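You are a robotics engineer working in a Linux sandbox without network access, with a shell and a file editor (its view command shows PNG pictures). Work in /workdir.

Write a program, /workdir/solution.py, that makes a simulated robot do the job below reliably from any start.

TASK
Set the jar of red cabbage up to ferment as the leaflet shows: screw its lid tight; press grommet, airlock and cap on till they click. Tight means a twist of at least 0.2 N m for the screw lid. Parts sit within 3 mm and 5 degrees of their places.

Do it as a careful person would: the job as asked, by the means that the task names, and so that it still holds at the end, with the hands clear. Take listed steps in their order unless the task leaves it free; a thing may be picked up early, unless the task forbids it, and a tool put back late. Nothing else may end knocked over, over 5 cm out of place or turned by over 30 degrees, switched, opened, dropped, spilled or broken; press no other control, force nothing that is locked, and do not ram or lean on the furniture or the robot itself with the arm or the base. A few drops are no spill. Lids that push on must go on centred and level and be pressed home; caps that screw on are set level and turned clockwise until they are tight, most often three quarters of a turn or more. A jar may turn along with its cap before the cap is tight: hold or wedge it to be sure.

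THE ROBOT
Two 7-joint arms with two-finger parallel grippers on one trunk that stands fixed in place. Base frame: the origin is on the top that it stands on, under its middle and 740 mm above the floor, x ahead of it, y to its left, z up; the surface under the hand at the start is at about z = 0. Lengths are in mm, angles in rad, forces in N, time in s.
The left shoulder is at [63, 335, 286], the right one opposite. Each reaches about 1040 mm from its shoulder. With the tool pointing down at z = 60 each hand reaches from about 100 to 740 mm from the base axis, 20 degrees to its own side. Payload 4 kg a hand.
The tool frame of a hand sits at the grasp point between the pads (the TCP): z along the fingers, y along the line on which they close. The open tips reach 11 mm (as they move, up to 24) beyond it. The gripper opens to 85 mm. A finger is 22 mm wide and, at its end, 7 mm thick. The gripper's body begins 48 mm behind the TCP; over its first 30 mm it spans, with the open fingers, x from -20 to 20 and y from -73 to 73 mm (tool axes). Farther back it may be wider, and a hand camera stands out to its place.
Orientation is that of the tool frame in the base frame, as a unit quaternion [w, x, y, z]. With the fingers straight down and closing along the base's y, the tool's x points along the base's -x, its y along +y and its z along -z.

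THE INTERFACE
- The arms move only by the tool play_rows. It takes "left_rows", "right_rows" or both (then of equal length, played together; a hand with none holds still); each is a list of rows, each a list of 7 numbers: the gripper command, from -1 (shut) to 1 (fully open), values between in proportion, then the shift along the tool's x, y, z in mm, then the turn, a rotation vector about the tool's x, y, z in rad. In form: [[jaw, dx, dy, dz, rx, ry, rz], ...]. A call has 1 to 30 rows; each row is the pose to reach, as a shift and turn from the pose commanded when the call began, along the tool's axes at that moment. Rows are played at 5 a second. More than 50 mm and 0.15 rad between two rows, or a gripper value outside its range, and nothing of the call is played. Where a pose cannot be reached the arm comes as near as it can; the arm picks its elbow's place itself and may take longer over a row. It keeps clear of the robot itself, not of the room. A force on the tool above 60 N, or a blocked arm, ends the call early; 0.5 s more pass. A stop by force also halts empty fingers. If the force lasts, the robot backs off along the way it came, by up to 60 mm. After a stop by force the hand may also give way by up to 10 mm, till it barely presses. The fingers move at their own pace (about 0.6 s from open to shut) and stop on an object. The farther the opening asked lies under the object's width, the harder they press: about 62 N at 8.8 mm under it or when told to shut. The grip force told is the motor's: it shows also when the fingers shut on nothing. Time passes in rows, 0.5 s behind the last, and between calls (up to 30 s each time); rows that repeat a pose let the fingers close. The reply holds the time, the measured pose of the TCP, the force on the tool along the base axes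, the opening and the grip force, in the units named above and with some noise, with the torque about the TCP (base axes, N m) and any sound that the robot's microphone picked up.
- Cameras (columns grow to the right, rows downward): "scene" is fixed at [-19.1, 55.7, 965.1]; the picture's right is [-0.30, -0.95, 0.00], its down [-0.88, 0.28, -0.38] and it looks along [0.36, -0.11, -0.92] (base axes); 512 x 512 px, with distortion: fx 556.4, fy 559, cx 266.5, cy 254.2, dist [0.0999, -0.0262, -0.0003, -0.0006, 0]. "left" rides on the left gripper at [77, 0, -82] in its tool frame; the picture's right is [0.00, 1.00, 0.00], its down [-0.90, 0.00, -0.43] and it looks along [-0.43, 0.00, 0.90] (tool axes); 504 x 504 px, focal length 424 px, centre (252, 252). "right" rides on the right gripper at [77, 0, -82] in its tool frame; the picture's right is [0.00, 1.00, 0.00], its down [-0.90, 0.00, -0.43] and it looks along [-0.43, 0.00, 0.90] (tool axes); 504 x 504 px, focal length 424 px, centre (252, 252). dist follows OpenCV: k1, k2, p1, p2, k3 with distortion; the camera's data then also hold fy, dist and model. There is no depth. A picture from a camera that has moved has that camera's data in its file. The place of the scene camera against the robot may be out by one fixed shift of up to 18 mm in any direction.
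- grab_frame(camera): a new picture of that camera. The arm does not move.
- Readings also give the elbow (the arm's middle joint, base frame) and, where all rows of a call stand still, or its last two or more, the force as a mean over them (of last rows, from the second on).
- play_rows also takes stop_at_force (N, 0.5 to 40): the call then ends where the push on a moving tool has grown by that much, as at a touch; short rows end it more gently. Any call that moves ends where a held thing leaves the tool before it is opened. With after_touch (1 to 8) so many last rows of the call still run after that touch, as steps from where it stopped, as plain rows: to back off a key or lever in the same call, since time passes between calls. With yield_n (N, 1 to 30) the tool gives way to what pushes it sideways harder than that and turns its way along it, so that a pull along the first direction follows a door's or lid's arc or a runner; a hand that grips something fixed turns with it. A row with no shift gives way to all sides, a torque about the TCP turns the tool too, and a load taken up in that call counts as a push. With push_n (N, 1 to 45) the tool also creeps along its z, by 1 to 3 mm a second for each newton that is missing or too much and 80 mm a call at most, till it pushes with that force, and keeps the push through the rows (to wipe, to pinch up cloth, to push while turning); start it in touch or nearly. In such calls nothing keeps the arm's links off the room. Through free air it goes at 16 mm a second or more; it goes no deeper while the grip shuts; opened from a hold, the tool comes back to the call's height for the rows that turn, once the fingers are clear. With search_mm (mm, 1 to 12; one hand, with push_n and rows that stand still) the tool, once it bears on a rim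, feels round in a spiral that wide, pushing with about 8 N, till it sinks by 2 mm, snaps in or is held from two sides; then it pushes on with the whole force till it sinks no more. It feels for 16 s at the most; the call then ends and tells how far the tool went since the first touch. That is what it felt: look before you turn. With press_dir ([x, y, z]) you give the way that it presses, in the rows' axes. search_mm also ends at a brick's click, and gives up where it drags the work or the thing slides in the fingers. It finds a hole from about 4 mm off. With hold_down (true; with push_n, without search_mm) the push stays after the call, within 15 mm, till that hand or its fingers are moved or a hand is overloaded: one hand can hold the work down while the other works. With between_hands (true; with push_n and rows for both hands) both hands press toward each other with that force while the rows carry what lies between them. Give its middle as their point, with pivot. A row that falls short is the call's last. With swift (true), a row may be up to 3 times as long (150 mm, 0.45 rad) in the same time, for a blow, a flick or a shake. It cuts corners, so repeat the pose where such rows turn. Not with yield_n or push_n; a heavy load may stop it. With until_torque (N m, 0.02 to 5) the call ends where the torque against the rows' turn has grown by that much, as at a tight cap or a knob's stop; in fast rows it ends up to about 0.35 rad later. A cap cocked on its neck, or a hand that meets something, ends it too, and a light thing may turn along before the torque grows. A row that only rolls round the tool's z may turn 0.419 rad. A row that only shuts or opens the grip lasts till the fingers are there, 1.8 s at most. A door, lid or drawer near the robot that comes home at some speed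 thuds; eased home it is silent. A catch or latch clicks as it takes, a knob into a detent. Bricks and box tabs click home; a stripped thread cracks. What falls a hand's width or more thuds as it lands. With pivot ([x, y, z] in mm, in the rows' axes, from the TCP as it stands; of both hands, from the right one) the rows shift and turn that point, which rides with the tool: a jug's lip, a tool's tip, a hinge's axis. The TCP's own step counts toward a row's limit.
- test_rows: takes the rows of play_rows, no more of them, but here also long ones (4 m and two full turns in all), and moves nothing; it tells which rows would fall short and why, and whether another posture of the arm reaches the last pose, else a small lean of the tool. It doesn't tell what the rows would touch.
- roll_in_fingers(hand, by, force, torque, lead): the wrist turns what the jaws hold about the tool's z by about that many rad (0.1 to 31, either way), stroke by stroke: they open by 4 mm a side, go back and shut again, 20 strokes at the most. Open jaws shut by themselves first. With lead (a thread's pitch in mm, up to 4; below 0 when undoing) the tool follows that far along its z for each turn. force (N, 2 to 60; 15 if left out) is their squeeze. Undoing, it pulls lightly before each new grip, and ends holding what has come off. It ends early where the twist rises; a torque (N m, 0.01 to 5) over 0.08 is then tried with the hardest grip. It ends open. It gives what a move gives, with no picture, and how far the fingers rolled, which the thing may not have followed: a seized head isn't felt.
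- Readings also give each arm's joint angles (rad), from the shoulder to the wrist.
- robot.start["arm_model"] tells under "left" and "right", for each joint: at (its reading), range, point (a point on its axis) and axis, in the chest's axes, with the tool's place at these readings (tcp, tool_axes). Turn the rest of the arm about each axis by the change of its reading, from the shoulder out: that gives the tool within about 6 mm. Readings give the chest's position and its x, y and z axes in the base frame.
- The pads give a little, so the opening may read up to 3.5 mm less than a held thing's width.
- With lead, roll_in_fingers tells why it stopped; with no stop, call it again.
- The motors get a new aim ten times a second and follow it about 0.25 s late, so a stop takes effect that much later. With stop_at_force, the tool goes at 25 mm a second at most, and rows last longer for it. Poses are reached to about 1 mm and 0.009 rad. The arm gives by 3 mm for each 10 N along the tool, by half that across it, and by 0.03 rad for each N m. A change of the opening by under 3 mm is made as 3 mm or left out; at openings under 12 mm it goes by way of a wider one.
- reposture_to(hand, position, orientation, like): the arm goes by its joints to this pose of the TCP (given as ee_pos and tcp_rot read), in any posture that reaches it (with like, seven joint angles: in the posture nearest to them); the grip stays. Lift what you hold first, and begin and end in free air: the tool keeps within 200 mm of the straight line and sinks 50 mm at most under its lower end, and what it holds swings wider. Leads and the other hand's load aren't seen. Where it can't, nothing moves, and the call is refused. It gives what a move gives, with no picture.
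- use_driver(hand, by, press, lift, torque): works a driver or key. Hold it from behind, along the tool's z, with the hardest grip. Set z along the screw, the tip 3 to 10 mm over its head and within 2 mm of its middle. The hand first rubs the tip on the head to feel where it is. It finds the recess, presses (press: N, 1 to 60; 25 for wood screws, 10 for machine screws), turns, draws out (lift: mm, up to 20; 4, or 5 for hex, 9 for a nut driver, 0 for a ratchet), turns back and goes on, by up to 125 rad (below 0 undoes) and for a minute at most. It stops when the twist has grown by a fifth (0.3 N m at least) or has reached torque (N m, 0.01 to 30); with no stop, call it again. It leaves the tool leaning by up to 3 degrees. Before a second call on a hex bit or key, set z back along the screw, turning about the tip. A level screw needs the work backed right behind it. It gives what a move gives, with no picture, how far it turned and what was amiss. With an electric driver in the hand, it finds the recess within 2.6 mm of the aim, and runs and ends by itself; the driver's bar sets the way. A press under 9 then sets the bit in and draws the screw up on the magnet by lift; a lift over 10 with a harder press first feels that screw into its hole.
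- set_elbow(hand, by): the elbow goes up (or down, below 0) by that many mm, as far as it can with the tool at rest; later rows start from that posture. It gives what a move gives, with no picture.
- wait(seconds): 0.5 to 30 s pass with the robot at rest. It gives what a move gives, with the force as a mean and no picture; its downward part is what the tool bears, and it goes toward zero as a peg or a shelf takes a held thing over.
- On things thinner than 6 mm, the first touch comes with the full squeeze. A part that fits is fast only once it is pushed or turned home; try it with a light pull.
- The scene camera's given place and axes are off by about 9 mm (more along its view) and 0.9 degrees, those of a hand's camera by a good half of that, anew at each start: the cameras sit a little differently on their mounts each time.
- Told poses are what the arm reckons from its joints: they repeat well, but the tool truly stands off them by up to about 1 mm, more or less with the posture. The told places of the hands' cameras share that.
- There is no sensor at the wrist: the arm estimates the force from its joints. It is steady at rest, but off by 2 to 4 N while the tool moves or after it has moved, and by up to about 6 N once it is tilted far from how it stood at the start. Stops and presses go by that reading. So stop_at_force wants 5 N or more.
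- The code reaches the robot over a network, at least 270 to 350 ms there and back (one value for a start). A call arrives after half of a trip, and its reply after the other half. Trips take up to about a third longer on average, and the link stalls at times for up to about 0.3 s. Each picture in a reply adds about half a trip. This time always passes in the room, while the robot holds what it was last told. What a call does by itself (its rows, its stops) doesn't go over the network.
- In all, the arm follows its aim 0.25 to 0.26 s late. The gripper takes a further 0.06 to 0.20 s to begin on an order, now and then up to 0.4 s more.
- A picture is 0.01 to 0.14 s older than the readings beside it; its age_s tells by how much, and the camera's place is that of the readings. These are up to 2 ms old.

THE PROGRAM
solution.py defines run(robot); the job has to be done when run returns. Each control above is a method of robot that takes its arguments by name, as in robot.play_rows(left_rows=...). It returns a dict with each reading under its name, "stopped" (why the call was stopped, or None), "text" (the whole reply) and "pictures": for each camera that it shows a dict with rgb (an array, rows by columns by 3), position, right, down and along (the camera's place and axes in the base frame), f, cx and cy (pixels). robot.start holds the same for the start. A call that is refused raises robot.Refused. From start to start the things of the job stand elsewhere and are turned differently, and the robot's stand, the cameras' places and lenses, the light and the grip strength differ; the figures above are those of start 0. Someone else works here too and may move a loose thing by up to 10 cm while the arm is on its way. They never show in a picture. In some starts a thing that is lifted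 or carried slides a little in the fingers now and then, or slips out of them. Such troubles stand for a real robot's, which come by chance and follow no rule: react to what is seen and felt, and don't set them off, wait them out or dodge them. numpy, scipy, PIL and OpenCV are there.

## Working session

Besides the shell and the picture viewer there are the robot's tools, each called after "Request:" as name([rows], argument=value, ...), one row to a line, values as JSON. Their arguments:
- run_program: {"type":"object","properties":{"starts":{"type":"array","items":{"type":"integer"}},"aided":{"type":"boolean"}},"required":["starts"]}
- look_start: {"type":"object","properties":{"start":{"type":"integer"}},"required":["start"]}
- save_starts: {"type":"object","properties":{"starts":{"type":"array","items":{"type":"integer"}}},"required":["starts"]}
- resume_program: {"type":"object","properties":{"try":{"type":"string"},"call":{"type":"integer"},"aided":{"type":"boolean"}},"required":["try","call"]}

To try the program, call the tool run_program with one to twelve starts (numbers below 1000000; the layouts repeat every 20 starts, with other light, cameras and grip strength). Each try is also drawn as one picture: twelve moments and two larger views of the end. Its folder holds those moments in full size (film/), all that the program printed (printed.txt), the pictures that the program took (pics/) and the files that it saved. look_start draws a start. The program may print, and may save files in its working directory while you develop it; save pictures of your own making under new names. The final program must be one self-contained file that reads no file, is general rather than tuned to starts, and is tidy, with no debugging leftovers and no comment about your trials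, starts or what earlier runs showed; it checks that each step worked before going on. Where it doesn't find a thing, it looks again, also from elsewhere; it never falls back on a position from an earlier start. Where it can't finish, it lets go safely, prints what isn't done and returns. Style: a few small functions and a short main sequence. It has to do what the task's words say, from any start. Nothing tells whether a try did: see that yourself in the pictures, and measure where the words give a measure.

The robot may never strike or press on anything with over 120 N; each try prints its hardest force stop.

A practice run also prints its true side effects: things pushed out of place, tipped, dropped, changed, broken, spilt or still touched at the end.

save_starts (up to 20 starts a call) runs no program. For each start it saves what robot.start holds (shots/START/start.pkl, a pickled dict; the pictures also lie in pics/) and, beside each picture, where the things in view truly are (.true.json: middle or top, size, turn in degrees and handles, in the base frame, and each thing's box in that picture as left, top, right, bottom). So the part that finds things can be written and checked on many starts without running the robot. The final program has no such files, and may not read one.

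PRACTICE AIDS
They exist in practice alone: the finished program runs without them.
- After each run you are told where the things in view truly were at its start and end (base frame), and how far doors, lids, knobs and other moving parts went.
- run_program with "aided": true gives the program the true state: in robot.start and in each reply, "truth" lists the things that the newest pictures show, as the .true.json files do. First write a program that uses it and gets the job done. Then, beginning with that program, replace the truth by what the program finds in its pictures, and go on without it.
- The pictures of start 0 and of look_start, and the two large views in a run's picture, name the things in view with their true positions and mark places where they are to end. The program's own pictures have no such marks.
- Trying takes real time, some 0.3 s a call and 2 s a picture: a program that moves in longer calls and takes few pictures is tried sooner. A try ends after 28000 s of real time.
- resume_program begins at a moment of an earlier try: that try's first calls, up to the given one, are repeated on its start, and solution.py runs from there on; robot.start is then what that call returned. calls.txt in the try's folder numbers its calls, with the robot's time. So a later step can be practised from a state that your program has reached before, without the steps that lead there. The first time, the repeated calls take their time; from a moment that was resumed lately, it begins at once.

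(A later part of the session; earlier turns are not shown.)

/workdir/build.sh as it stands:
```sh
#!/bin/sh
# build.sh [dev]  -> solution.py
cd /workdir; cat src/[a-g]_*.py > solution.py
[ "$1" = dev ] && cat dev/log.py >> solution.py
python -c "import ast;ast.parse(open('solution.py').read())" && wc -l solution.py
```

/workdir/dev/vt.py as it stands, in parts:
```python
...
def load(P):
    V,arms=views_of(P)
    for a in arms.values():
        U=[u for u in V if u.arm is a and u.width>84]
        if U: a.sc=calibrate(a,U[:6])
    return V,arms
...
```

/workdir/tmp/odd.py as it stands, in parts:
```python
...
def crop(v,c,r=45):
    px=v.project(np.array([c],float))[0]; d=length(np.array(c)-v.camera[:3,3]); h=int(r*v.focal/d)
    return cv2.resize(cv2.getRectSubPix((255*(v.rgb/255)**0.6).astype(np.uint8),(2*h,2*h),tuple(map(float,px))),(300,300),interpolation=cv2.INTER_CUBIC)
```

View /workdir/runs/073_start161/film.png

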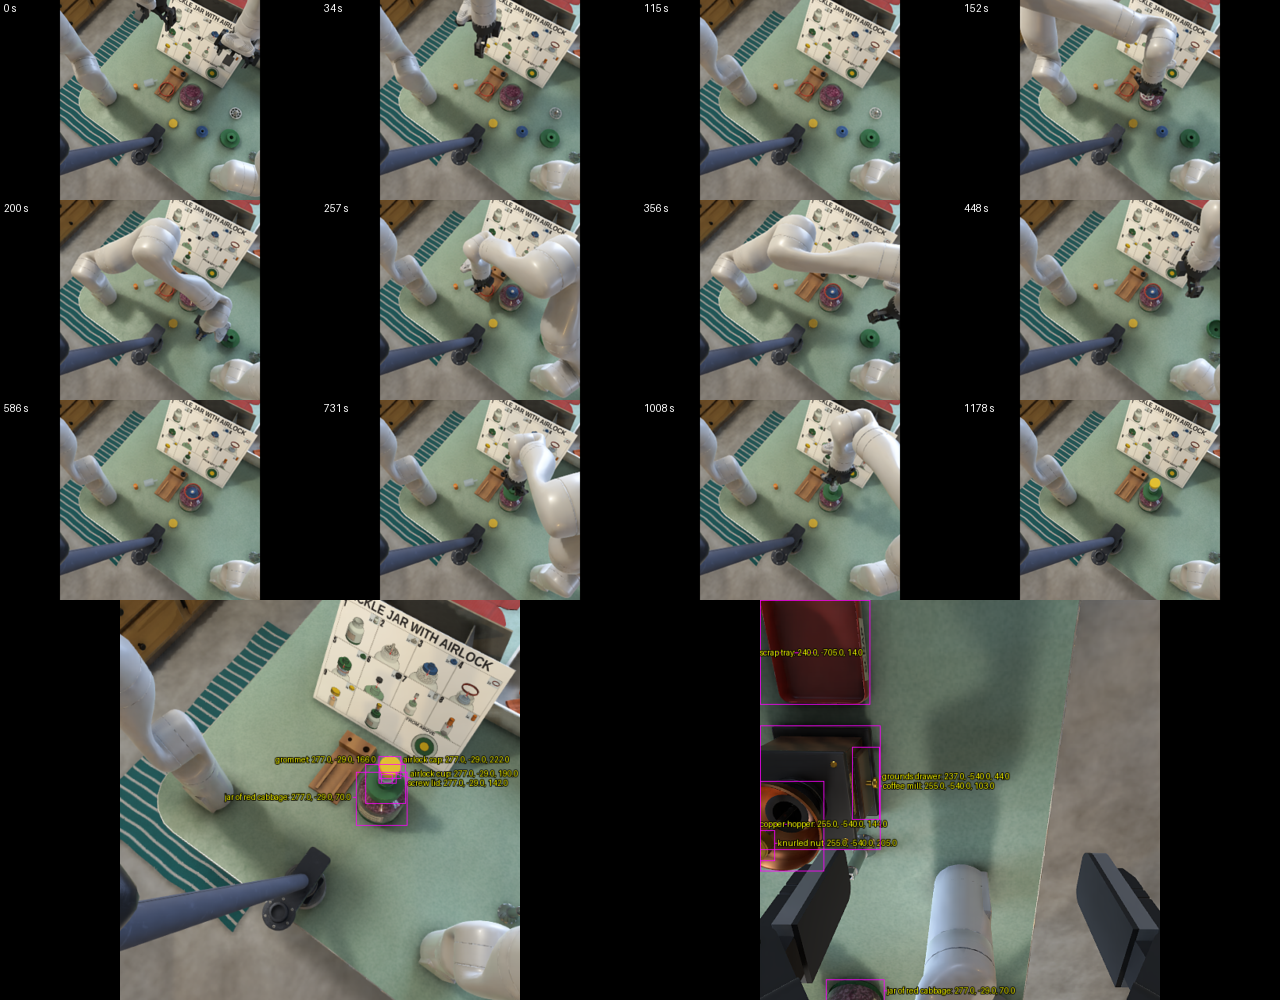

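```bash
cd /workdir && ./build.sh && awk 'length>120' solution.py | wc -l; grep -n 'print\|open(\|pickle\|truth\|DEV' solution.py; python -m pyflakes solution.py 2>/dev/null; cp solution.py tmp/final_074.py; md5sum solution.py
```

```text
1355 solution.py
0
1331:            print(f"{part.name}: {trouble}")
1346:            print(f"Withdrawing: {trouble}")
1353:            print("Not done:", ", ".join(left.name for left in PARTS[index:]))
eb1174dc8d951209bd9665d4d553436a  solution.py
```

Request:
run_program(starts=[200,201,202,203,204,205,206,207,208,209,210,211])

```text
start 200: the program ran to its end; ended at 929 s after 353 calls; force stops 0; side effects: none; picture: runs/074_start200/film.png
truly, at the start (base frame, mm): jar of red cabbage middle [268.0, -102.0, 70.0], turned -90.0 degrees; press grid middle [478.0, -232.0, 16.0], turned 173.0 degrees; stoneware weight middle [384.0, -371.0, 13.0], turned 63.0 degrees; sealing ring middle [186.0, 112.0, 19.0], turned -90.0 degrees; float middle [430.0, -145.0, 17.0], turned -90.0 degrees; screw lid middle [301.0, -233.0, 22.0], turned -8.0 degrees; grommet middle [296.0, 86.0, 36.0], turned -90.0 degrees; airlock cup middle [322.0, 183.0, 18.0], turned 48.0 degrees; airlock cap middle [156.0, -38.0, 8.0], turned 179.0 degrees; leaflet middle [455.0, 94.0, 133.0], turned -90.0 degrees; coffee mill middle [255.0, -590.0, 103.0], turned -90.0 degrees; leaflet middle [529.0, -740.0, 133.0], turned -90.0 degrees; new burr middle [220.0, -460.0, 41.0], turned -90.0 degrees; leaflet middle [721.0, 80.0, 133.0], turned 90.0 degrees; drying rest middle [231.0, 113.0, 17.0], turned -90.0 degrees; orange t-shirt middle [757.0, -319.0, 36.0], its own corners (two of the hem, then the upper outer ends)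 [[836.0, -315.0, 5.0], [764.0, -323.0, 5.0], [708.0, -221.0, 5.0], [812.0, -396.0, 5.0]], the middle of its top edge [673.0, -296.0, 9.0], 20% lying open
truly, at the end (base frame, mm): jar of red cabbage middle [267.0, -104.0, 70.0], turned -89.0 degrees; screw lid middle [267.0, -104.0, 142.0], turned 165.0 degrees; grommet middle [267.0, -104.0, 166.0], turned -90.0 degrees; airlock cup middle [267.0, -104.0, 190.0], turned -176.0 degrees; airlock cap middle [267.0, -104.0, 222.0], turned -166.0 degrees; knurled nut middle [255.0, -590.0, 205.0], turned -90.0 degrees; copper hopper middle [255.0, -590.0, 144.0], turned -90.0 degrees; coffee mill middle [255.0, -590.0, 103.0], turned -90.0 degrees; grounds drawer middle [237.0, -590.0, 44.0], turned -90.0 degrees; scrap tray middle [240.0, -755.0, 14.0], turned -90.0 degrees; new burr middle [220.0, -460.0, 41.0], turned -90.0 degrees

start 201: the program ran to its end; ended at 895 s after 344 calls; force stops 0; side effects: none; picture: runs/074_start201/film.png
truly, at the start (base frame, mm): jar of red cabbage middle [280.0, -29.0, 70.0], turned -88.0 degrees; press grid middle [355.0, -247.0, 16.0], turned -90.0 degrees; stoneware weight middle [181.0, -161.0, 13.0], turned -171.0 degrees; sealing ring middle [260.0, 100.0, 19.0], turned -90.0 degrees; float middle [182.0, 239.0, 17.0], turned 13.0 degrees; screw lid middle [226.0, -281.0, 22.0], turned 58.0 degrees; grommet middle [370.0, 73.0, 36.0], turned -90.0 degrees; airlock cup middle [247.0, 191.0, 18.0], turned 142.0 degrees; airlock cap middle [134.0, -26.0, 8.0], turned -89.0 degrees; leaflet middle [529.0, 80.0, 133.0], turned -90.0 degrees; drying rest middle [305.0, 100.0, 17.0], turned -90.0 degrees; leaflet middle [721.0, 130.0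, 133.0], turned 90.0 degrees; new burr middle [220.0, -410.0, 41.0], turned -90.0 degrees
truly, at the end (base frame, mm): jar of red cabbage middle [281.0, -29.0, 70.0], turned -87.0 degrees; screw lid middle [281.0, -29.0, 142.0], turned -129.0 degrees; grommet middle [281.0, -29.0, 166.0], turned -90.0 degrees; airlock cup middle [281.0, -29.0, 190.0], turned 165.0 degrees; airlock cap middle [281.0, -29.0, 222.0], turned -90.0 degrees; copper hopper middle [255.0, -540.0, 144.0], turned -90.0 degrees; coffee mill middle [255.0, -540.0, 103.0], turned -90.0 degrees; grounds drawer middle [237.0, -540.0, 44.0], turned -90.0 degrees; scrap tray middle [240.0, -705.0, 14.0], turned -90.0 degrees

start 202: the program ran to its end; ended at 893 s after 342 calls; force stops 0; side effects: none; picture: runs/074_start202/film.png
truly, at the start (base frame, mm): jar of red cabbage middle [325.0, 14.0, 70.0], turned -111.0 degrees; press grid middle [445.0, -201.0, 16.0], turned 171.0 degrees; stoneware weight middle [285.0, -226.0, 13.0], turned 79.0 degrees; sealing ring middle [260.0, 150.0, 19.0], turned -90.0 degrees; float middle [166.0, 223.0, 17.0], turned -128.0 degrees; screw lid middle [104.0, -133.0, 22.0], turned -109.0 degrees; grommet middle [370.0, 123.0, 36.0], turned -90.0 degrees; airlock cup middle [249.0, 238.0, 18.0], turned -10.0 degrees; airlock cap middle [200.0, -19.0, 8.0], turned -127.0 degrees; leaflet middle [521.0, 122.0, 133.0], turned -92.0 degrees; drying rest middle [305.0, 150.0, 17.0], turned -90.0 degrees; leaflet middle [721.0, 180.0, 133.0], turned 90.0 degrees; orange t-shirt middle [757.0, -219.0, 36.0], its own corners (two of the hem, then the upper outer ends) [[836.0, -214.0, 5.0], [764.0, -222.0, 5.0], [708.0,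 -121.0, 5.0], [812.0, -296.0, 5.0]], the middle of its top edge [673.0, -196.0, 9.0], 20% lying open
truly, at the end (base frame, mm): jar of red cabbage middle [325.0, 15.0, 70.0], turned -111.0 degrees; screw lid middle [325.0, 15.0, 142.0], turned 65.0 degrees; grommet middle [325.0, 15.0, 166.0], turned -90.0 degrees; airlock cup middle [325.0, 15.0, 190.0], turned 166.0 degrees; airlock cap middle [325.0, 15.0, 222.0], turned -128.0 degrees; knurled nut middle [255.0, -490.0, 205.0], turned -90.0 degrees; copper hopper middle [255.0, -490.0, 144.0], turned -90.0 degrees; coffee mill middle [255.0, -490.0, 103.0], turned -90.0 degrees; grounds drawer middle [237.0, -490.0, 44.0], turned -90.0 degrees; scrap tray middle [240.0, -655.0, 14.0], turned -90.0 degrees

start 203: the program ran to its end; ended at 905 s after 342 calls; force stops 0; side effects: none; picture: runs/074_start203/film.png
truly, at the start (base frame, mm): jar of red cabbage middle [301.0, 64.0, 70.0], turned -95.0 degrees; press grid middle [403.0, -176.0, 16.0], turned -14.0 degrees; stoneware weight middle [305.0, -236.0, 13.0], turned 117.0 degrees; sealing ring middle [256.0, 210.0, 19.0], turned -88.0 degrees; float middle [30.0, 125.0, 17.0], turned 179.0 degrees; screw lid middle [173.0, -60.0, 22.0], turned 178.0 degrees; grommet middle [367.0, 186.0, 36.0], turned -88.0 degrees; airlock cup middle [272.0, 357.0, 18.0], turned -53.0 degrees; airlock cap middle [192.0, 56.0, 8.0], turned 24.0 degrees; leaflet middle [518.0, 166.0, 133.0], turned -88.0 degrees; drying rest middle [301.0, 211.0, 17.0], turned -88.0 degrees
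truly, at the end (base frame, mm): jar of red cabbage middle [302.0, 66.0, 70.0], turned -95.0 degrees; stoneware weight middle [301.0, 66.0, 122.0], turned 118.0 degrees; float middle [303.0, 67.0, 204.0], turned 179.0 degrees; screw lid middle [302.0, 66.0, 142.0], turned -9.0 degrees; grommet middle [302.0, 66.0, 166.0], turned -91.0 degrees; airlock cup middle [302.0, 66.0, 190.0], turned 165.0 degrees; airlock cap middle [302.0, 66.0, 222.0], turned 22.0 degrees; copper hopper middle [255.0, -440.0, 144.0], turned -90.0 degrees; scrap tray middle [240.0, -605.0, 14.0], turned -90.0 degrees; coffee mill middle [255.0, -440.0, 103.0], turned -90.0 degrees; grounds drawer middle [237.0, -440.0, 44.0], turned -90.0 degrees

start 204: the program ran to its end; ended at 898 s after 345 calls; force stops 0; side effects: none; picture: runs/074_start204/film.png
truly, at the start (base frame, mm): jar of red cabbage middle [297.0, -6.0, 70.0], turned -87.0 degrees; press grid middle [333.0, -161.0, 16.0], turned -104.0 degrees; stoneware weight middle [422.0, -168.0, 13.0], turned 27.0 degrees; sealing ring middle [227.0, 146.0, 19.0], turned -76.0 degrees; float middle [167.0, 5.0, 17.0], turned 109.0 degrees; screw lid middle [125.0, -120.0, 22.0], turned 72.0 degrees; grommet middle [340.0, 147.0, 36.0], turned -76.0 degrees; airlock cup middle [183.0, 288.0, 18.0], turned 88.0 degrees; airlock cap middle [331.0, 289.0, 8.0], turned 153.0 degrees; leaflet middle [518.0, 123.0, 133.0], turned -90.0 degrees; drying rest middle [271.0, 157.0, 17.0], turned -76.0 degrees; orange t-shirt middle [757.0, -219.0, 36.0], its own corners (two of the hem, then the upper outer ends) [[836.0, -215.0, 5.0], [764.0, -223.0, 5.0], [708.0, -121.0, 5.0], [812.0, -296.0, 5.0]], the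 middle of its top edge [673.0, -196.0, 9.0], 20% lying open; enamel basin middle [760.0, -210.0, 40.0], turned 90.0 degrees; new burr middle [220.0, -360.0, 41.0], turned -90.0 degrees
truly, at the end (base frame, mm): jar of red cabbage middle [299.0, -6.0, 70.0], turned -87.0 degrees; stoneware weight middle [298.0, -5.0, 122.0], turned 26.0 degrees; float middle [298.0, -5.0, 205.0], turned 107.0 degrees; screw lid middle [299.0, -6.0, 142.0], turned -109.0 degrees; grommet middle [299.0, -6.0, 166.0], turned -75.0 degrees; airlock cup middle [299.0, -6.0, 190.0], turned 132.0 degrees; airlock cap middle [299.0, -6.0, 222.0], turned 155.0 degrees; knurled nut middle [255.0, -490.0, 205.0], turned -90.0 degrees; copper hopper middle [255.0, -490.0, 144.0], turned -90.0 degrees; coffee mill middle [255.0, -490.0, 103.0], turned -90.0 degrees; grounds drawer middle [237.0, -490.0, 44.0], turned -90.0 degrees; scrap tray middle [240.0, -655.0, 14.0], turned -90.0 degrees

start 205: the program ran to its end; ended at 892 s after 330 calls; force stops 0; side effects: none; picture: runs/074_start205/film.png
truly, at the start (base frame, mm): jar of red cabbage middle [269.0, -46.0, 70.0], turned -83.0 degrees; press grid middle [280.0, -270.0, 16.0], turned 141.0 degrees; stoneware weight middle [95.0, -106.0, 13.0], turned -92.0 degrees; sealing ring middle [141.0, 110.0, 19.0], turned -93.0 degrees; float middle [119.0, 5.0, 17.0], turned 100.0 degrees; screw lid middle [430.0, -236.0, 22.0], turned 81.0 degrees; grommet middle [250.0, 77.0, 36.0], turned -93.0 degrees; airlock cup middle [334.0, 265.0, 18.0], turned 159.0 degrees; airlock cap middle [148.0, 208.0, 8.0], turned -48.0 degrees; leaflet middle [523.0, 61.0, 133.0], turned -91.0 degrees; leaflet middle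 [721.0, 130.0, 133.0], turned 90.0 degrees; drying rest middle [186.0, 107.0, 17.0], turned -93.0 degrees
truly, at the end (base frame, mm): jar of red cabbage middle [269.0, -46.0, 70.0], turned -83.0 degrees; stoneware weight middle [268.0, -45.0, 122.0], turned -92.0 degrees; float middle [270.0, -45.0, 205.0], turned 98.0 degrees; screw lid middle [269.0, -46.0, 142.0], turned -108.0 degrees; grommet middle [269.0, -46.0, 166.0], turned -90.0 degrees; airlock cup middle [269.0, -46.0, 190.0], turned 150.0 degrees; airlock cap middle [269.0, -46.0, 222.0], turned -48.0 degrees; knurled nut middle [255.0, -540.0, 205.0], turned -90.0 degrees; copper hopper middle [255.0, -540.0, 144.0], turned -90.0 degrees; coffee mill middle [255.0, -540.0, 103.0], turned -90.0 degrees; grounds drawer middle [237.0, -540.0, 44.0], turned -90.0 degrees; scrap tray middle [240.0, -705.0, 14.0], turned -90.0 degrees

start 206: the program ran to its end; ended at 869 s after 338 calls; force stops 0; side effects: none; picture: runs/074_start206/film.png
truly, at the start (base frame, mm): jar of red cabbage middle [284.0, -27.0, 70.0], turned -68.0 degrees; press grid middle [90.0, -75.0, 16.0], turned -113.0 degrees; stoneware weight middle [473.0, -133.0, 13.0], turned -168.0 degrees; sealing ring middle [222.0, 114.0, 19.0], turned -85.0 degrees; float middle [132.0, 222.0, 17.0], turned 87.0 degrees; screw lid middle [211.0, -251.0, 22.0], turned 170.0 degrees; grommet middle [334.0, 97.0, 36.0], turned -85.0 degrees; airlock cup middle [319.0, 245.0, 18.0], turned -50.0 degrees; airlock cap middle [290.0, 326.0, 8.0], turned -120.0 degrees; leaflet middle [529.0, 130.0, 133.0], turned -90.0 degrees; drying rest middle [267.0, 118.0, 17.0], turned -85.0 degrees; leaflet middle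 [721.0, 180.0, 133.0], turned 90.0 degrees
truly, at the end (base frame, mm): jar of red cabbage middle [285.0, -27.0, 70.0], turned -68.0 degrees; stoneware weight middle [285.0, -26.0, 122.0], turned -168.0 degrees; float middle [285.0, -27.0, 204.0], turned 86.0 degrees; screw lid middle [285.0, -27.0, 142.0], turned -19.0 degrees; grommet middle [285.0, -27.0, 166.0], turned -90.0 degrees; airlock cup middle [285.0, -27.0, 190.0], turned 150.0 degrees; airlock cap middle [285.0, -27.0, 222.0], turned -116.0 degrees; knurled nut middle [255.0, -490.0, 205.0], turned -90.0 degrees; copper hopper middle [255.0, -490.0, 144.0], turned -90.0 degrees; coffee mill middle [255.0, -490.0, 103.0], turned -90.0 degrees; grounds drawer middle [237.0, -490.0, 44.0], turned -90.0 degrees; scrap tray middle [240.0, -655.0, 14.0], turned -90.0 degrees

start 207: the program ran to its end; ended at 1089 s after 386 calls; force stops 0; side effects: none; picture: runs/074_start207/film.png
truly, at the start (base frame, mm): jar of red cabbage middle [332.0, -30.0, 70.0], turned -96.0 degrees; press grid middle [327.0, -224.0, 16.0], turned 162.0 degrees; stoneware weight middle [454.0, -225.0, 13.0], turned 5.0 degrees; sealing ring middle [191.0, 99.0, 19.0], turned -89.0 degrees; float middle [351.0, 204.0, 17.0], turned -148.0 degrees; screw lid middle [161.0, -118.0, 22.0], turned -126.0 degrees; grommet middle [302.0, 75.0, 36.0], turned -89.0 degrees; airlock cap middle [273.0, 218.0, 8.0], turned 98.0 degrees; leaflet middle [529.0, 80.0, 133.0], turned -90.0 degrees; drying rest middle [236.0, 100.0, 17.0], turned -89.0 degrees; leaflet middle [721.0, 130.0, 133.0], turned 90.0 degrees
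truly, at the end (base frame, mm): jar of red cabbage middle [333.0, -30.0, 70.0], turned -95.0 degrees; stoneware weight middle [335.0, -29.0, 122.0], turned 6.0 degrees; screw lid middle [333.0, -30.0, 142.0], turned 48.0 degrees; grommet middle [333.0, -30.0, 166.0], turned -90.0 degrees; airlock cup middle [333.0, -30.0, 190.0], turned 135.0 degrees; airlock cap middle [333.0, -30.0, 222.0], turned 98.0 degrees; knurled nut middle [255.0, -540.0, 205.0], turned -90.0 degrees; copper hopper middle [255.0, -540.0, 144.0], turned -90.0 degrees; coffee mill middle [255.0, -540.0, 103.0], turned -90.0 degrees; grounds drawer middle [237.0, -540.0, 44.0], turned -90.0 degrees; scrap tray middle [240.0, -705.0, 14.0], turned -90.0 degrees
press grid: the press grid is not where it was
grommet: it stuck 6 mm too high

start 208: the program ran to its end; ended at 1019 s after 378 calls; force stops 0; side effects: none; picture: runs/074_start208/film.png
truly, at the start (base frame, mm): jar of red cabbage middle [321.0, -73.0, 70.0], turned -92.0 degrees; press grid middle [373.0, -202.0, 16.0], turned -74.0 degrees; stoneware weight middle [384.0, -309.0, 13.0], turned 98.0 degrees; sealing ring middle [262.0, 86.0, 19.0], turned -89.0 degrees; float middle [308.0, 173.0, 17.0], turned -101.0 degrees; screw lid middle [218.0, -301.0, 22.0], turned -82.0 degrees; grommet middle [372.0, 61.0, 36.0], turned -89.0 degrees; airlock cup middle [171.0, 66.0, 18.0], turned 84.0 degrees; airlock cap middle [255.0, 205.0, 8.0], turned 87.0 degrees; leaflet middle [529.0, 30.0, 133.0], turned -90.0 degrees; drying rest middle [307.0, 87.0, 17.0], turned -89.0 degrees; leaflet middle [721.0, 80.0, 133.0], turned 90.0 degrees; orange t-shirt middle [757.0, -319.0, 36.0], its own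 corners (two of the hem, then the upper outer ends) [[836.0, -314.0, 5.0], [764.0, -322.0, 5.0], [708.0, -221.0, 5.0], [812.0, -396.0, 5.0]], the middle of its top edge [673.0, -296.0, 9.0], 20% lying open; knurled nut middle [255.0, -590.0, 205.0], turned -90.0 degrees; enamel basin middle [760.0, -310.0, 40.0], turned 90.0 degrees; copper hopper middle [255.0, -590.0, 144.0], turned -90.0 degrees
truly, at the end (base frame, mm): jar of red cabbage middle [317.0, -75.0, 70.0], turned -90.0 degrees; stoneware weight middle [317.0, -76.0, 122.0], turned 102.0 degrees; float middle [316.0, -75.0, 204.0], turned -103.0 degrees; screw lid middle [317.0, -75.0, 142.0], turned 91.0 degrees; grommet middle [317.0, -75.0, 166.0], turned -90.0 degrees; airlock cup middle [317.0, -75.0, 190.0], turned 150.0 degrees; airlock cap middle [317.0, -75.0, 222.0], turned 87.0 degrees; knurled nut middle [255.0, -590.0, 205.0], turned -90.0 degrees; copper hopper middle [255.0, -590.0, 144.0], turned -90.0 degrees; coffee mill middle [255.0, -590.0, 103.0], turned -90.0 degrees; grounds drawer middle [237.0, -590.0, 44.0], turned -90.0 degrees; scrap tray middle [240.0, -755.0, 14.0], turned -90.0 degrees; new burr middle [220.0, -460.0, 41.0], turned -90.0 degrees

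start 209: the program ran to its end; ended at 900 s after 338 calls; force stops 0; side effects: none; picture: runs/074_start209/film.png
truly, at the start (base frame, mm): jar of red cabbage middle [306.0, 48.0, 70.0], turned -110.0 degrees; press grid middle [387.0, -221.0, 16.0], turned -110.0 degrees; stoneware weight middle [458.0, -105.0, 13.0], turned -165.0 degrees; sealing ring middle [179.0, 219.0, 19.0], turned -80.0 degrees; float middle [165.0, 34.0, 17.0], turned 164.0 degrees; screw lid middle [141.0, -84.0, 22.0], turned -75.0 degrees; grommet middle [292.0, 211.0, 36.0], turned -80.0 degrees; airlock cup middle [195.0, 357.0, 18.0], turned -113.0 degrees; airlock cap middle [320.0, 374.0, 8.0], turned 43.0 degrees; leaflet middle [529.0, 180.0, 133.0], turned -90.0 degrees; drying rest middle [223.0, 226.0, 17.0], turned -80.0 degrees; leaflet middle [721.0, 230.0, 133.0], turned 90.0 degrees
truly, at the end (base frame, mm): jar of red cabbage middle [306.0, 48.0, 70.0], turned -111.0 degrees; press grid middle [306.0, 48.0, 121.0], turned -110.0 degrees; stoneware weight middle [306.0, 48.0, 122.0], turned -169.0 degrees; float middle [305.0, 48.0, 204.0], turned 158.0 degrees; screw lid middle [306.0, 48.0, 142.0], turned 92.0 degrees; grommet middle [306.0, 48.0, 166.0], turned -75.0 degrees; airlock cup middle [306.0, 48.0, 190.0], turned -180.0 degrees; airlock cap middle [306.0, 48.0, 222.0], turned 43.0 degrees; copper hopper middle [255.0, -440.0, 144.0], turned -90.0 degrees; scrap tray middle [240.0, -605.0, 14.0], turned -90.0 degrees; coffee mill middle [255.0, -440.0, 103.0], turned -90.0 degrees; grounds drawer middle [237.0, -440.0, 44.0], turned -90.0 degrees

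start 210: the program ran to its end; ended at 1011 s after 376 calls; force stops 0; side effects: none; picture: runs/074_start210/film.png
truly, at the start (base frame, mm): jar of red cabbage middle [277.0, -51.0, 70.0], turned -114.0 degrees; press grid middle [379.0, -315.0, 16.0], turned -102.0 degrees; stoneware weight middle [441.0, -176.0, 13.0], turned 177.0 degrees; sealing ring middle [253.0, 97.0, 19.0], turned -92.0 degrees; float middle [54.0, 133.0, 17.0], turned -127.0 degrees; screw lid middle [255.0, -264.0, 22.0], turned -129.0 degrees; grommet middle [362.0, 66.0, 36.0], turned -92.0 degrees; airlock cup middle [102.0, 121.0, 18.0], turned 23.0 degrees; airlock cap middle [295.0, 275.0, 8.0], turned 13.0 degrees; leaflet middle [529.0, 80.0, 133.0], turned -90.0 degrees; drying rest middle [298.0, 95.0, 17.0], turned -92.0 degrees
truly, at the end (base frame, mm): jar of red cabbage middle [278.0, -51.0, 70.0], turned -114.0 degrees; stoneware weight middle [277.0, -51.0, 122.0], turned 176.0 degrees; float middle [277.0, -51.0, 204.0], turned -127.0 degrees; screw lid middle [278.0, -51.0, 142.0], turned 43.0 degrees; grommet middle [278.0, -51.0, 166.0], turned -90.0 degrees; airlock cup middle [278.0, -51.0, 190.0], turned 151.0 degrees; airlock cap middle [278.0, -51.0, 222.0], turned 13.0 degrees; copper hopper middle [255.0, -540.0, 144.0], turned -90.0 degrees; coffee mill middle [255.0, -540.0, 103.0], turned -90.0 degrees; grounds drawer middle [237.0, -540.0, 44.0], turned -90.0 degrees; scrap tray middle [240.0, -705.0, 14.0], turned -90.0 degrees
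press grid: the press grid is not where it was

start 211: the program ran to its end; ended at 1074 s after 381 calls; force stops 0; side effects: none; picture: runs/074_start211/film.png
truly, at the start (base frame, mm): jar of red cabbage middle [326.0, -54.0, 70.0], turned -81.0 degrees; press grid middle [462.0, -209.0, 16.0], turned -41.0 degrees; stoneware weight middle [320.0, -312.0, 13.0], turned -94.0 degrees; sealing ring middle [229.0, 86.0, 19.0], turned -94.0 degrees; float middle [174.0, -2.0, 17.0], turned 116.0 degrees; screw lid middle [308.0, -203.0, 22.0], turned -34.0 degrees; grommet middle [337.0, 52.0, 36.0], turned -94.0 degrees; airlock cup middle [278.0, 252.0, 18.0], turned 2.0 degrees; airlock cap middle [154.0, 222.0, 8.0], turned 166.0 degrees; leaflet middle [520.0, 78.0, 133.0], turned -89.0 degrees; drying rest middle [274.0, 83.0, 17.0], turned -94.0 degrees; leaflet middle [721.0, 130.0, 133.0], turned 90.0 degrees; new burr middle [220.0, -410.0, 41.0], turned -90.0 degrees; coffee mill middle [255.0, -540.0, 103.0], turned -90.0 degrees; orange t-shirt middle [757.0, -269.0, 36.0], its own corners (two of the hem, then the upper outer ends) [[836.0, -264.0, 5.0], [764.0, -272.0, 5.0], [708.0, -171.0, 5.0], [812.0, -346.0, 5.0]], the middle of its top edge [673.0, -246.0, 9.0], 20% lying open; enamel basin middle [760.0, -260.0, 40.0], turned 90.0 degrees
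truly, at the end (base frame, mm): jar of red cabbage middle [327.0, -54.0, 70.0], turned -81.0 degrees; float middle [327.0, -54.0, 205.0], turned 108.0 degrees; screw lid middle [327.0, -54.0, 142.0], turned 143.0 degrees; grommet middle [327.0, -54.0, 166.0], turned -90.0 degrees; airlock cup middle [327.0, -54.0, 190.0], turned 150.0 degrees; airlock cap middle [327.0, -54.0, 222.0], turned 166.0 degrees; knurled nut middle [255.0, -540.0, 205.0], turned -90.0 degrees; copper hopper middle [255.0, -540.0, 144.0], turned -90.0 degrees; coffee mill middle [255.0, -540.0, 103.0], turned -90.0 degrees; grounds drawer middle [237.0, -540.0, 44.0], turned -90.0 degrees; scrap tray middle [240.0, -705.0, 14.0], turned -90.0 degrees
weight: it slipped out of the fingers
```

```bash
cd /workdir && ls runs/074_start200 runs/074_start200/film; ls runs/074_start200/pics | tail -4; for s in 200 201 202 203 204 205 206 207 208 209 210 211; do echo -n "$s: "; grep -c grab_frame runs/074_start$s/calls.txt | tr '\n' ' '; grep -c reposture runs/074_start$s/calls.txt | tr '\n' ' '; cat runs/074_start$s/printed.txt | tr '\n' '|'; echo; done
python - <<'E'
import glob
from PIL import Image, ImageDraw
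W=Image.new('RGB',(4*380,3*380))
for i,s in enumerate(range(200,212)):
    f=sorted(glob.glob(f'runs/074_start{s}/pics/*.png'))[-1]
    im=Image.open(f).convert('RGB').crop((62,40,442,420)); ImageDraw.Draw(im).text((4,4),str(s),fill=(255,0,0))
    W.paste(im,((i%4)*380,(i//4)*380))
W.save('tmp/end074.png')
E
```

```text
runs/074_start200:
calls.txt
film
film.png
pics
printed.txt
solution.py

runs/074_start200/film:
00_0s.png
01_35s.png
02_73s.png
03_149s.png
04_191s.png
05_245s.png
06_323s.png
07_406s.png
08_502s.png
09_625s.png
10_777s.png
11_929s.png
381_left.json
381_left.png
395_left.json
395_left.png
200: 68 44 
201: 66 43 
202: 66 43 
203: 66 42 
204: 66 44 
205: 66 43 
206: 66 43 
207: 83 58 press grid: the press grid is not where it was|grommet: it stuck 6 mm too high|
208: 79 57 
209: 66 43 
210: 80 58 press grid: the press grid is not where it was|
211: 80 60 weight: it slipped out of the fingers|
```

View /workdir/tmp/end074.png

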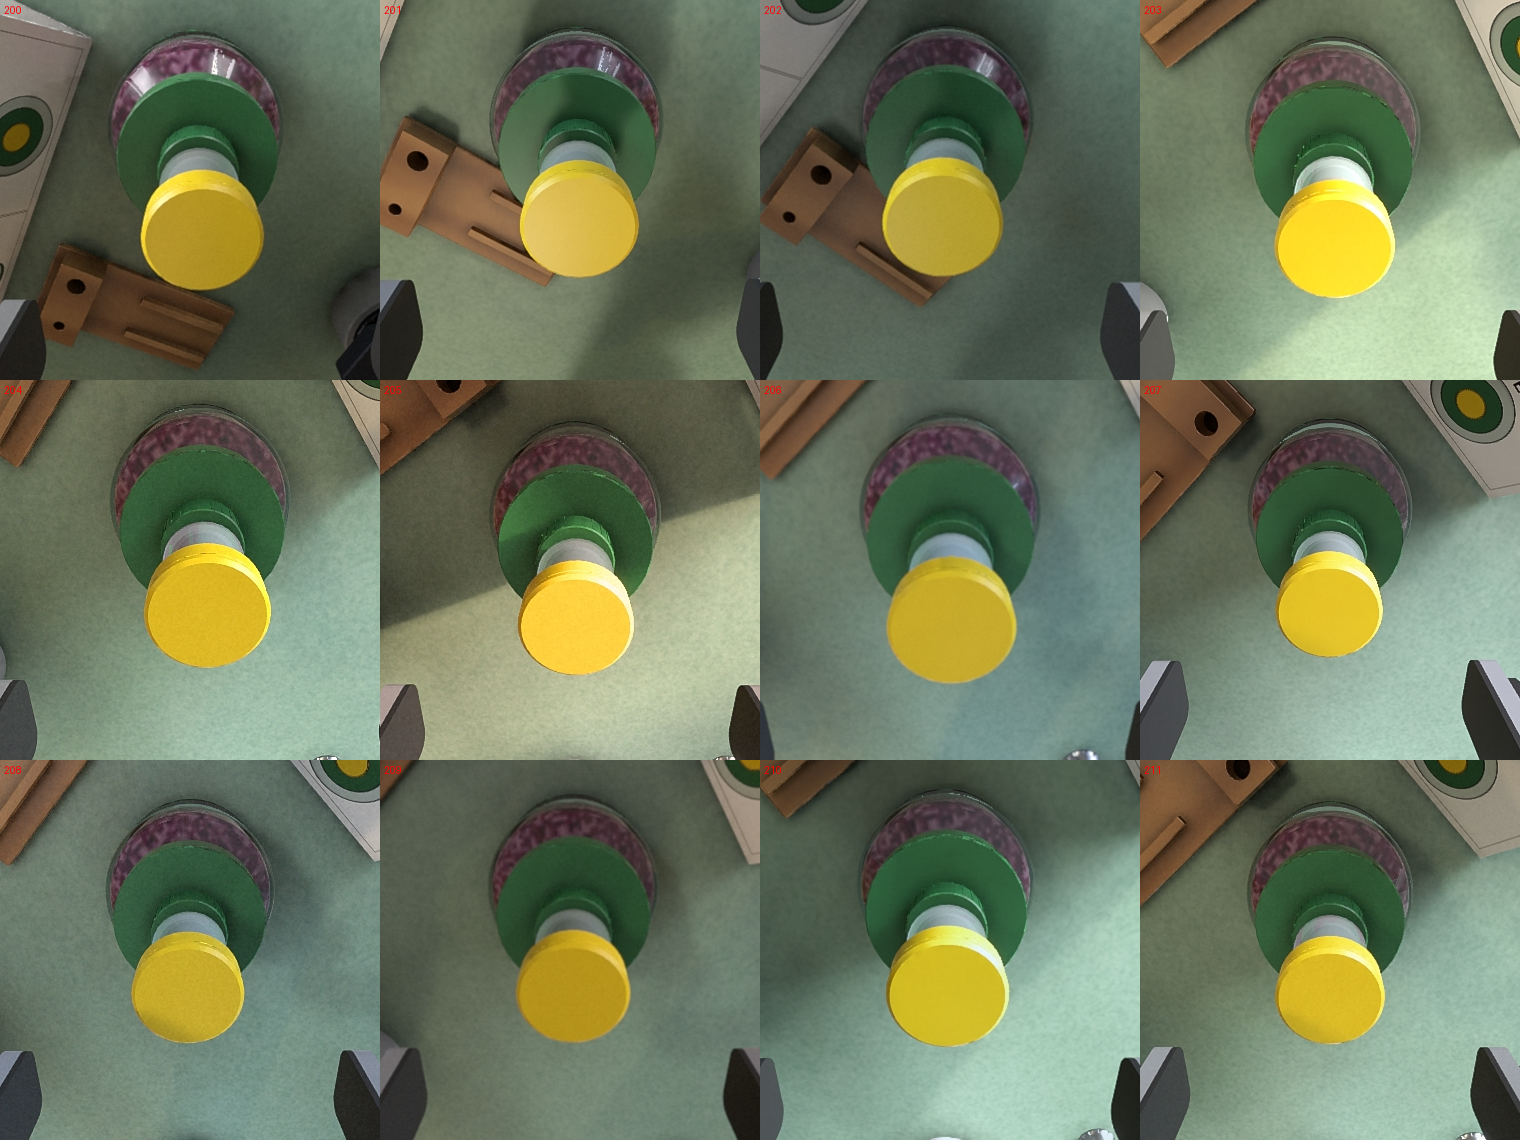

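```bash
cd /workdir && cat > tmp/seq.py <<'E'
import glob, json, sys, numpy as np
for f in sorted(glob.glob(f'runs/{sys.argv[1]}/pics/*.json')):
    d=json.load(open(f)); print(f.split('/')[-1][:-5], np.round(d['position']).astype(int), end=' ; ')
E
python tmp/seq.py 074_start208; echo; python tmp/seq.py 074_start209; echo; cat runs/074_start209/pics/$(ls runs/074_start209/pics | grep json | tail -1)
```

```text
000_left [362 137 387] ; 000_right [ 399 -263  422] ; 000_scene [ 14 327 838] ; 007_left [214 143 421] ; 009_left [240  71 421] ; 012_left [315  57 422] ; 014_left [365 114 421] ; 017_left [341 187 421] ; 020_left [266 203 421] ; 026_right [ 266 -204  422] ; 028_right [ 341 -188  421] ; 031_right [ 365 -116  421] ; 034_right [315 -58 421] ; 036_right [240 -72 422] ; 039_right [ 214 -144  421] ; 046_left [ 427 -259  208] ; 048_left [ 427 -257  148] ; 054_left [ 427 -257  208] ; 058_left [335 -90 334] ; 060_left [ 374 -127  272] ; 070_left [ 362 -138  272] ; 077_right [ 345 -245  209] ; 079_right [ 344 -244  149] ; 085_right [ 344 -244  209] ; 088_right [308 -54 335] ; 090_right [281  -8 274] ; 100_right [374 -22 270] ; 105_right [224 163 206] ; 107_right [224 162 146] ; 112_right [224 161 206] ; 116_right [283 -54 316] ; 118_right [283   1 254] ; 131_right [318   2 285] ; 147_right [374 -21 277] ; 153_left [215 143 421] ; 155_left [240  71 422] ; 158_left [315  57 422] ; 160_left [366 115 421] ; 162_left [342 187 422] ; 164_left [266 203 421] ; 169_right [ 267 -203  421] ; 171_right [ 341 -188  421] ; 173_right [ 365 -116  421] ; 176_right [315 -58 422] ; 178_right [240 -72 421] ; 180_right [ 214 -144  421] ; 184_right [390 -93 277] ; 190_left [ 273 -248  221] ; 192_left [ 273 -247  161] ; 197_left [ 273 -246  221] ; 200_left [332 -61 349] ; 202_left [370 -20 287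] ; 211_left [374 -26 307] ; 270_left [ 357 -140  300] ; 275_right [370 137 230] ; 278_right [371 136 171] ; 283_right [371 137 231] ; 286_right [316 -54 355] ; 288_right [315   0 293] ; 296_right [370 -22 314] ; 309_right [370 -22 311] ; 313_right [182 180 176] ; 316_right [182 179 116] ; 321_right [182 180 176] ; 325_right [319  26 390] ; 327_right [260 -44 343] ; 336_right [370 -22 366] ; 352_right [371 -22 361] ; 357_right [252 226 220] ; 359_right [252 225 160] ; 364_right [252 225 220] ; 367_right [301 -61 432] ; 369_right [262 -23 370] ; 377_right [370 -22 357] ; 382_right [371 -22 357] ; 386_right [254 280 197] ; 388_right [255 280 137] ; 393_right [255 280 197] ; 396_right [316 -54 409] ; 398_right [316  -1 348] ; 407_right [371 -22 371] ; 422_right [371 -22 365] ; 
000_left [359 325 432] ; 000_right [298 -26 433] ; 000_scene [-287 -394  726] ; 006_left [214 144 422] ; 008_left [240  71 421] ; 011_left [315  57 422] ; 013_left [366 115 421] ; 016_left [342 187 421] ; 018_left [266 203 421] ; 024_right [ 267 -204  421] ; 026_right [ 341 -188  421] ; 029_right [ 366 -116  420] ; 031_right [315 -58 421] ; 034_right [240 -72 421] ; 036_right [ 214 -144  421] ; 043_left [ 388 -145  208] ; 045_left [ 388 -145  149] ; 051_left [ 388 -146  208] ; 055_left [306  69 333] ; 057_left [306 124 272] ; 067_left [356 -11 273] ; 074_right [438 -30 209] ; 076_right [438 -31 149] ; 082_right [438 -31 209] ; 085_right [300  68 335] ; 087_right [286 121 273] ; 096_right [348 111 270] ; 102_right [234 153 206] ; 104_right [234 153 146] ; 109_right [234 153 206] ; 113_right [346  35 316] ; 115_right [359 -18 254] ; 129_right [288 122 285] ; 144_right [348 112 277] ; 151_left [ 216 -105  222] ; 153_left [ 215 -104  161] ; 158_left [ 216 -104  222] ; 161_left [327  42 348] ; 164_left [380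  28 286] ; 172_left [357 106 308] ; 224_left [356  -9 300] ; 230_right [272 285 231] ; 232_right [272 284 172] ; 238_right [272 284 231] ; 241_right [300  69 355] ; 243_right [286 122 294] ; 251_right [348 112 314] ; 265_right [348 111 311] ; 270_right [234 372 221] ; 272_right [235 372 161] ; 277_right [236 371 221] ; 281_right [199 138 250] ; 283_right [193  78 196] ; 293_right [349 111 366] ; 306_right [348 112 361] ; 311_right [ 99  72 219] ; 313_right [ 98  72 160] ; 318_right [ 99  72 220] ; 321_right [288  58 433] ; 323_right [240  86 370] ; 332_right [347 112 357] ; 336_right [348 112 357] ; 340_right [234 324 176] ; 343_right [235 323 116] ; 348_right [235 323 177] ; 352_right [253  17 400] ; 354_right [220  -2 327] ; 362_right [348 112 370] ; 378_right [348 112 366] ; 
{"position": [348.5, 112.3, 365.6], "right": [0.8391, -0.5439, -0.0016], "down": [-0.49, -0.7572, 0.4319], "along": [-0.2361, -0.3617, -0.9019], "f": 424.0, "cx": 252.0, "cy": 252.0, "age_s": 0.025}
```

```bash
cd /workdir && python - <<'E'
from PIL import Image, ImageDraw
W=Image.new('RGB',(3*504,504))
for i,n in enumerate(['131_right','147_right','184_right']):
    im=Image.open(f'runs/074_start208/pics/{n}.png').convert('RGB'); ImageDraw.Draw(im).text((4,4),n,fill=(255,0,0)); W.paste(im,(i*504,0))
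W.save('tmp/m.png')
E
```

```text
(no output)
```

View /workdir/tmp/m.png

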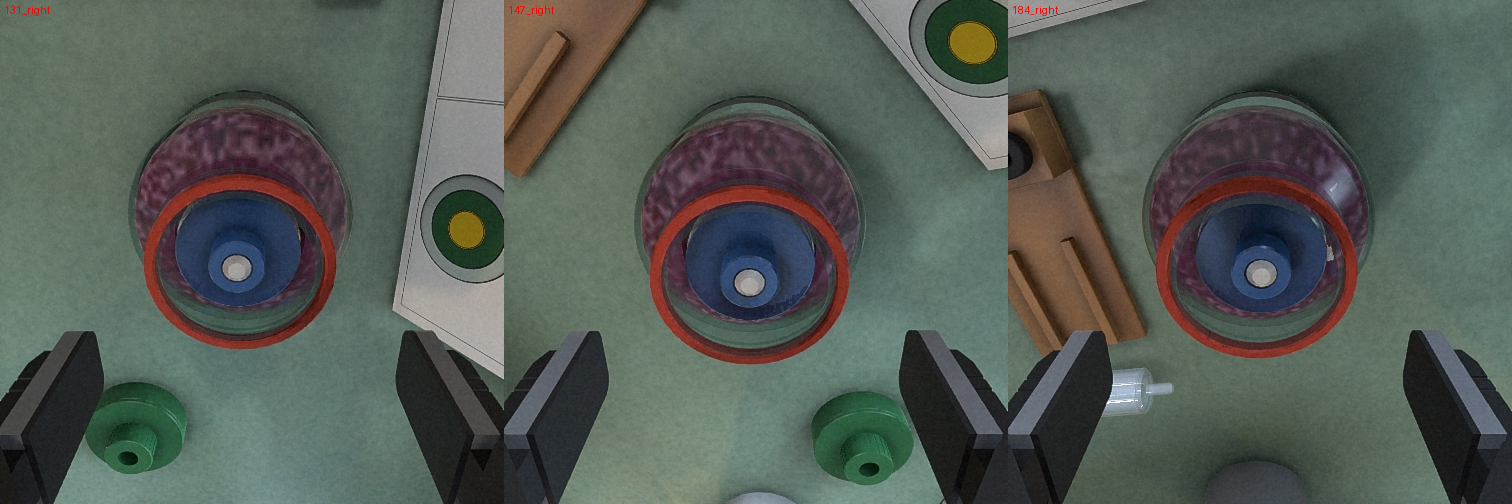

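```bash
cd /workdir && cat > tmp/stages.py <<'E'
import glob, json, sys
from PIL import Image, ImageDraw
runs=sorted(glob.glob(f'runs/{sys.argv[1]}_start*'))
S=250
W=Image.new('RGB',(6*S,4*S))
for i,r in enumerate(runs):
    pics=[(f[:-5]+'.png',json.load(open(f))) for f in sorted(glob.glob(r+'/pics/*.json'))]
    for k,(z,box) in enumerate(((277,(112,90,392,370)),(357,(132,120,372,360)))):
        c=[f for f,d in pics if abs(d['position'][2]-z)<1.3 and abs(d['along'][2]+0.902)<0.01]
        if not c: continue
        im=Image.open(c[-1]).convert('RGB').crop(box).resize((S,S)); ImageDraw.Draw(im).text((4,4),r[-3:]+' '+c[-1].split('/')[-1][:3],fill=(255,255,0))
        W.paste(im,((i%6)*S,((i//6)*2+k)*S))
W.save('tmp/m.png')
E
python tmp/stages.py 074
```

```text
(no output)
```

View /workdir/tmp/m.png

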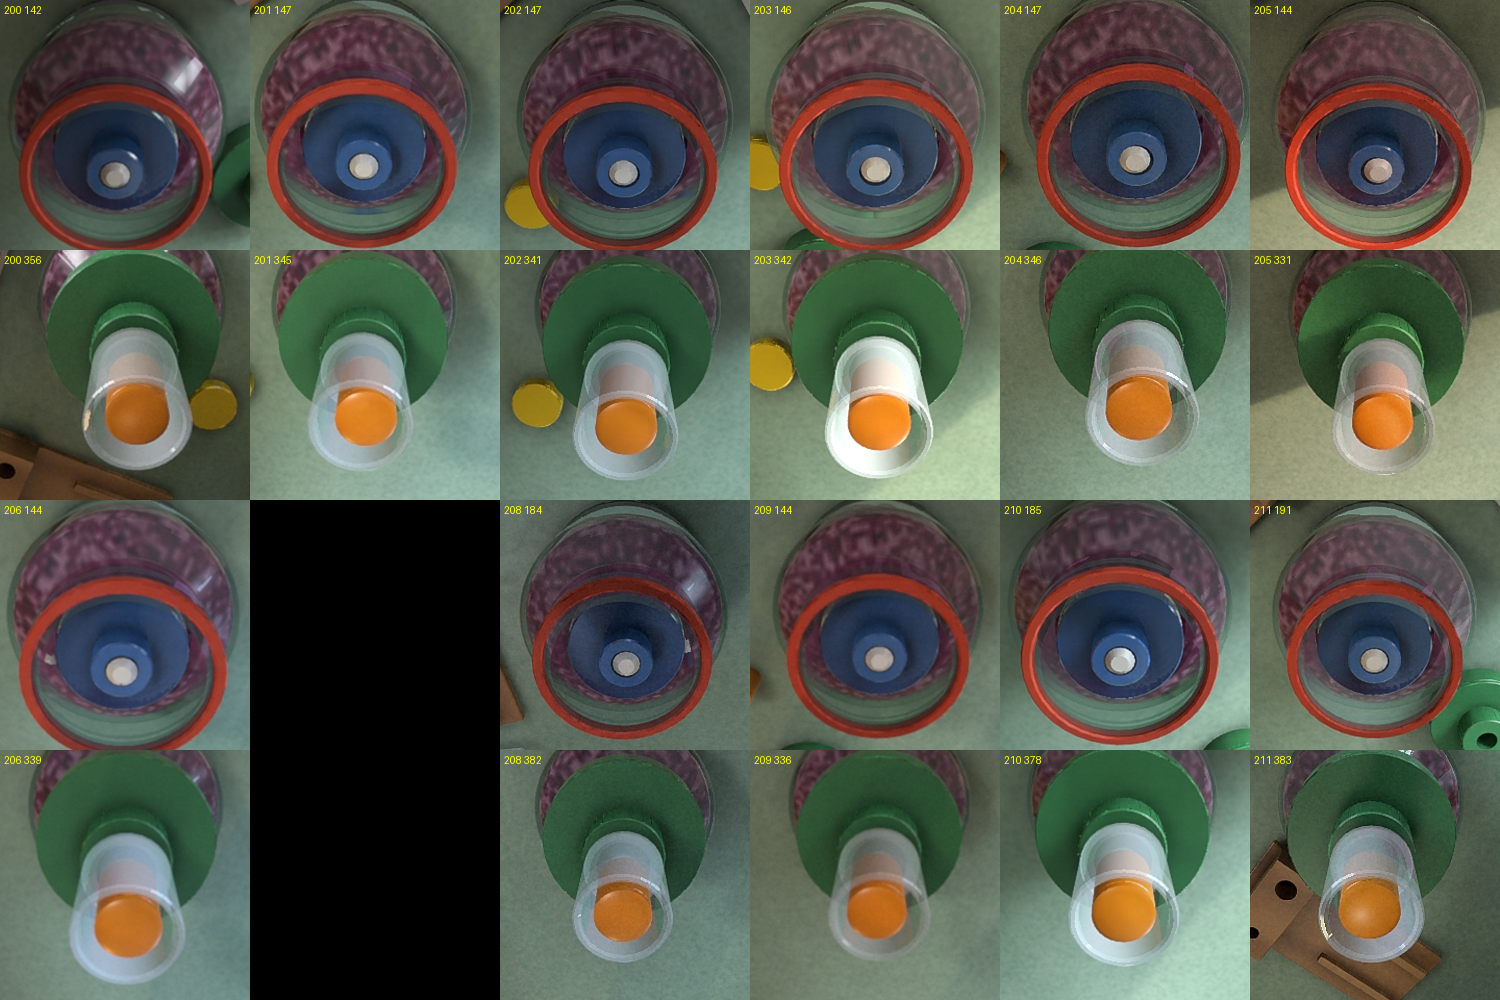

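```bash
cd /workdir && python tmp/seq.py 074_start207; echo; python - <<'E'
import glob,json
for f in sorted(glob.glob('runs/074_start207/pics/*.json'))[-3:]: print(json.load(open(f)))
E
```

```text
000_left [345 183 462] ; 000_right [ 277 -127  452] ; 000_scene [  43 -712  487] ; 005_left [214 143 421] ; 008_left [240  72 422] ; 011_left [315  58 421] ; 013_left [365 116 421] ; 016_left [341 188 420] ; 019_left [266 203 421] ; 025_right [ 266 -202  420] ; 027_right [ 340 -187  419] ; 030_right [ 364 -115  420] ; 033_right [314 -58 420] ; 035_right [241 -71 419] ; 038_right [ 215 -143  420] ; 045_left [ 380 -169  209] ; 047_left [ 380 -168  148] ; 054_left [213 144 421] ; 056_left [239  72 421] ; 059_left [315  58 421] ; 061_left [366 116 421] ; 064_left [341 188 421] ; 066_left [266 204 421] ; 071_right [ 266 -202  420] ; 074_right [ 340 -187  419] ; 076_right [ 364 -115  419] ; 079_right [314 -58 420] ; 081_right [240 -71 420] ; 083_right [ 214 -143  420] ; 089_left [ 192 -253  208] ; 091_left [ 193 -252  148] ; 096_left [ 193 -251  208] ; 100_left [315 -44 335] ; 102_left [276 -84 272] ; 111_left [378 -91 272] ; 116_left [ 386 -263  209] ; 118_left [ 386 -264  149] ; 124_left [ 387 -263  209] ; 128_left [311 -40 336] ; 130_left [260 -70 271] ; 139_left [377 -90 270] ; 145_right [153 176 204] ; 148_right [154 177 145] ; 153_right [154 176 204] ; 156_right [296  -8 314] ; 158_right [296  47 252] ; 171_right [326  47 283] ; 187_right [382  27 276] ; 193_left [179 -43 222] ; 195_left [180 -42 162] ; 200_left [180 -43 221] ; 203_left [337  -7 348] ; 205_left [350  46 286] ; 214_left [385  25 307] ; 265_left [377 -89 300] ; 271_right [300 152 230] ; 273_right [300 152 170] ; 278_right [301 152 230] ; 281_right [332  -7 353] ; 283_right [331  48 291] ; 290_right [334  49 333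] ; 293_right [332  -7 352] ; 295_right [332  47 291] ; 303_right [384  27 313] ; 319_right [384  27 310] ; 323_right [186 331 200] ; 325_right [187 331 140] ; 330_right [188 331 201] ; 335_right [206 -60 368] ; 337_right [248  19 315] ; 346_right [382  28 365] ; 361_right [384  27 360] ; 365_right [369 279 218] ; 367_right [370 278 158] ; 373_right [370 279 218] ; 376_right [339  -8 430] ; 378_right [353  46 368] ; 386_right [383  28 355] ; 390_right [384  28 356] ; 394_right [271 295 195] ; 397_right [272 295 136] ; 402_right [272 295 195] ; 405_right [332  -7 408] ; 407_right [332  49 346] ; 415_right [383  28 369] ; 430_right [383  28 364] ; 
{'position': [331.7, 49.0, 346.4], 'right': [1.0, 0.001, -0.0011], 'down': [0.0014, -0.9029, 0.4298], 'along': [-0.0005, -0.4298, -0.9029], 'f': 424.0, 'cx': 252.0, 'cy': 252.0, 'age_s': 0.033}
{'position': [382.7, 27.8, 369.4], 'right': [0.7413, -0.6711, -0.0029], 'down': [-0.6043, -0.6695, 0.432], 'along': [-0.2918, -0.3185, -0.9019], 'f': 424.0, 'cx': 252.0, 'cy': 252.0, 'age_s': 0.035}
{'position': [383.4, 27.6, 364.2], 'right': [0.7416, -0.6708, -0.0063], 'down': [-0.6041, -0.6718, 0.4287], 'along': [-0.2918, -0.3141, -0.9034], 'f': 424.0, 'cx': 252.0, 'cy': 252.0, 'age_s': 0.028}
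```

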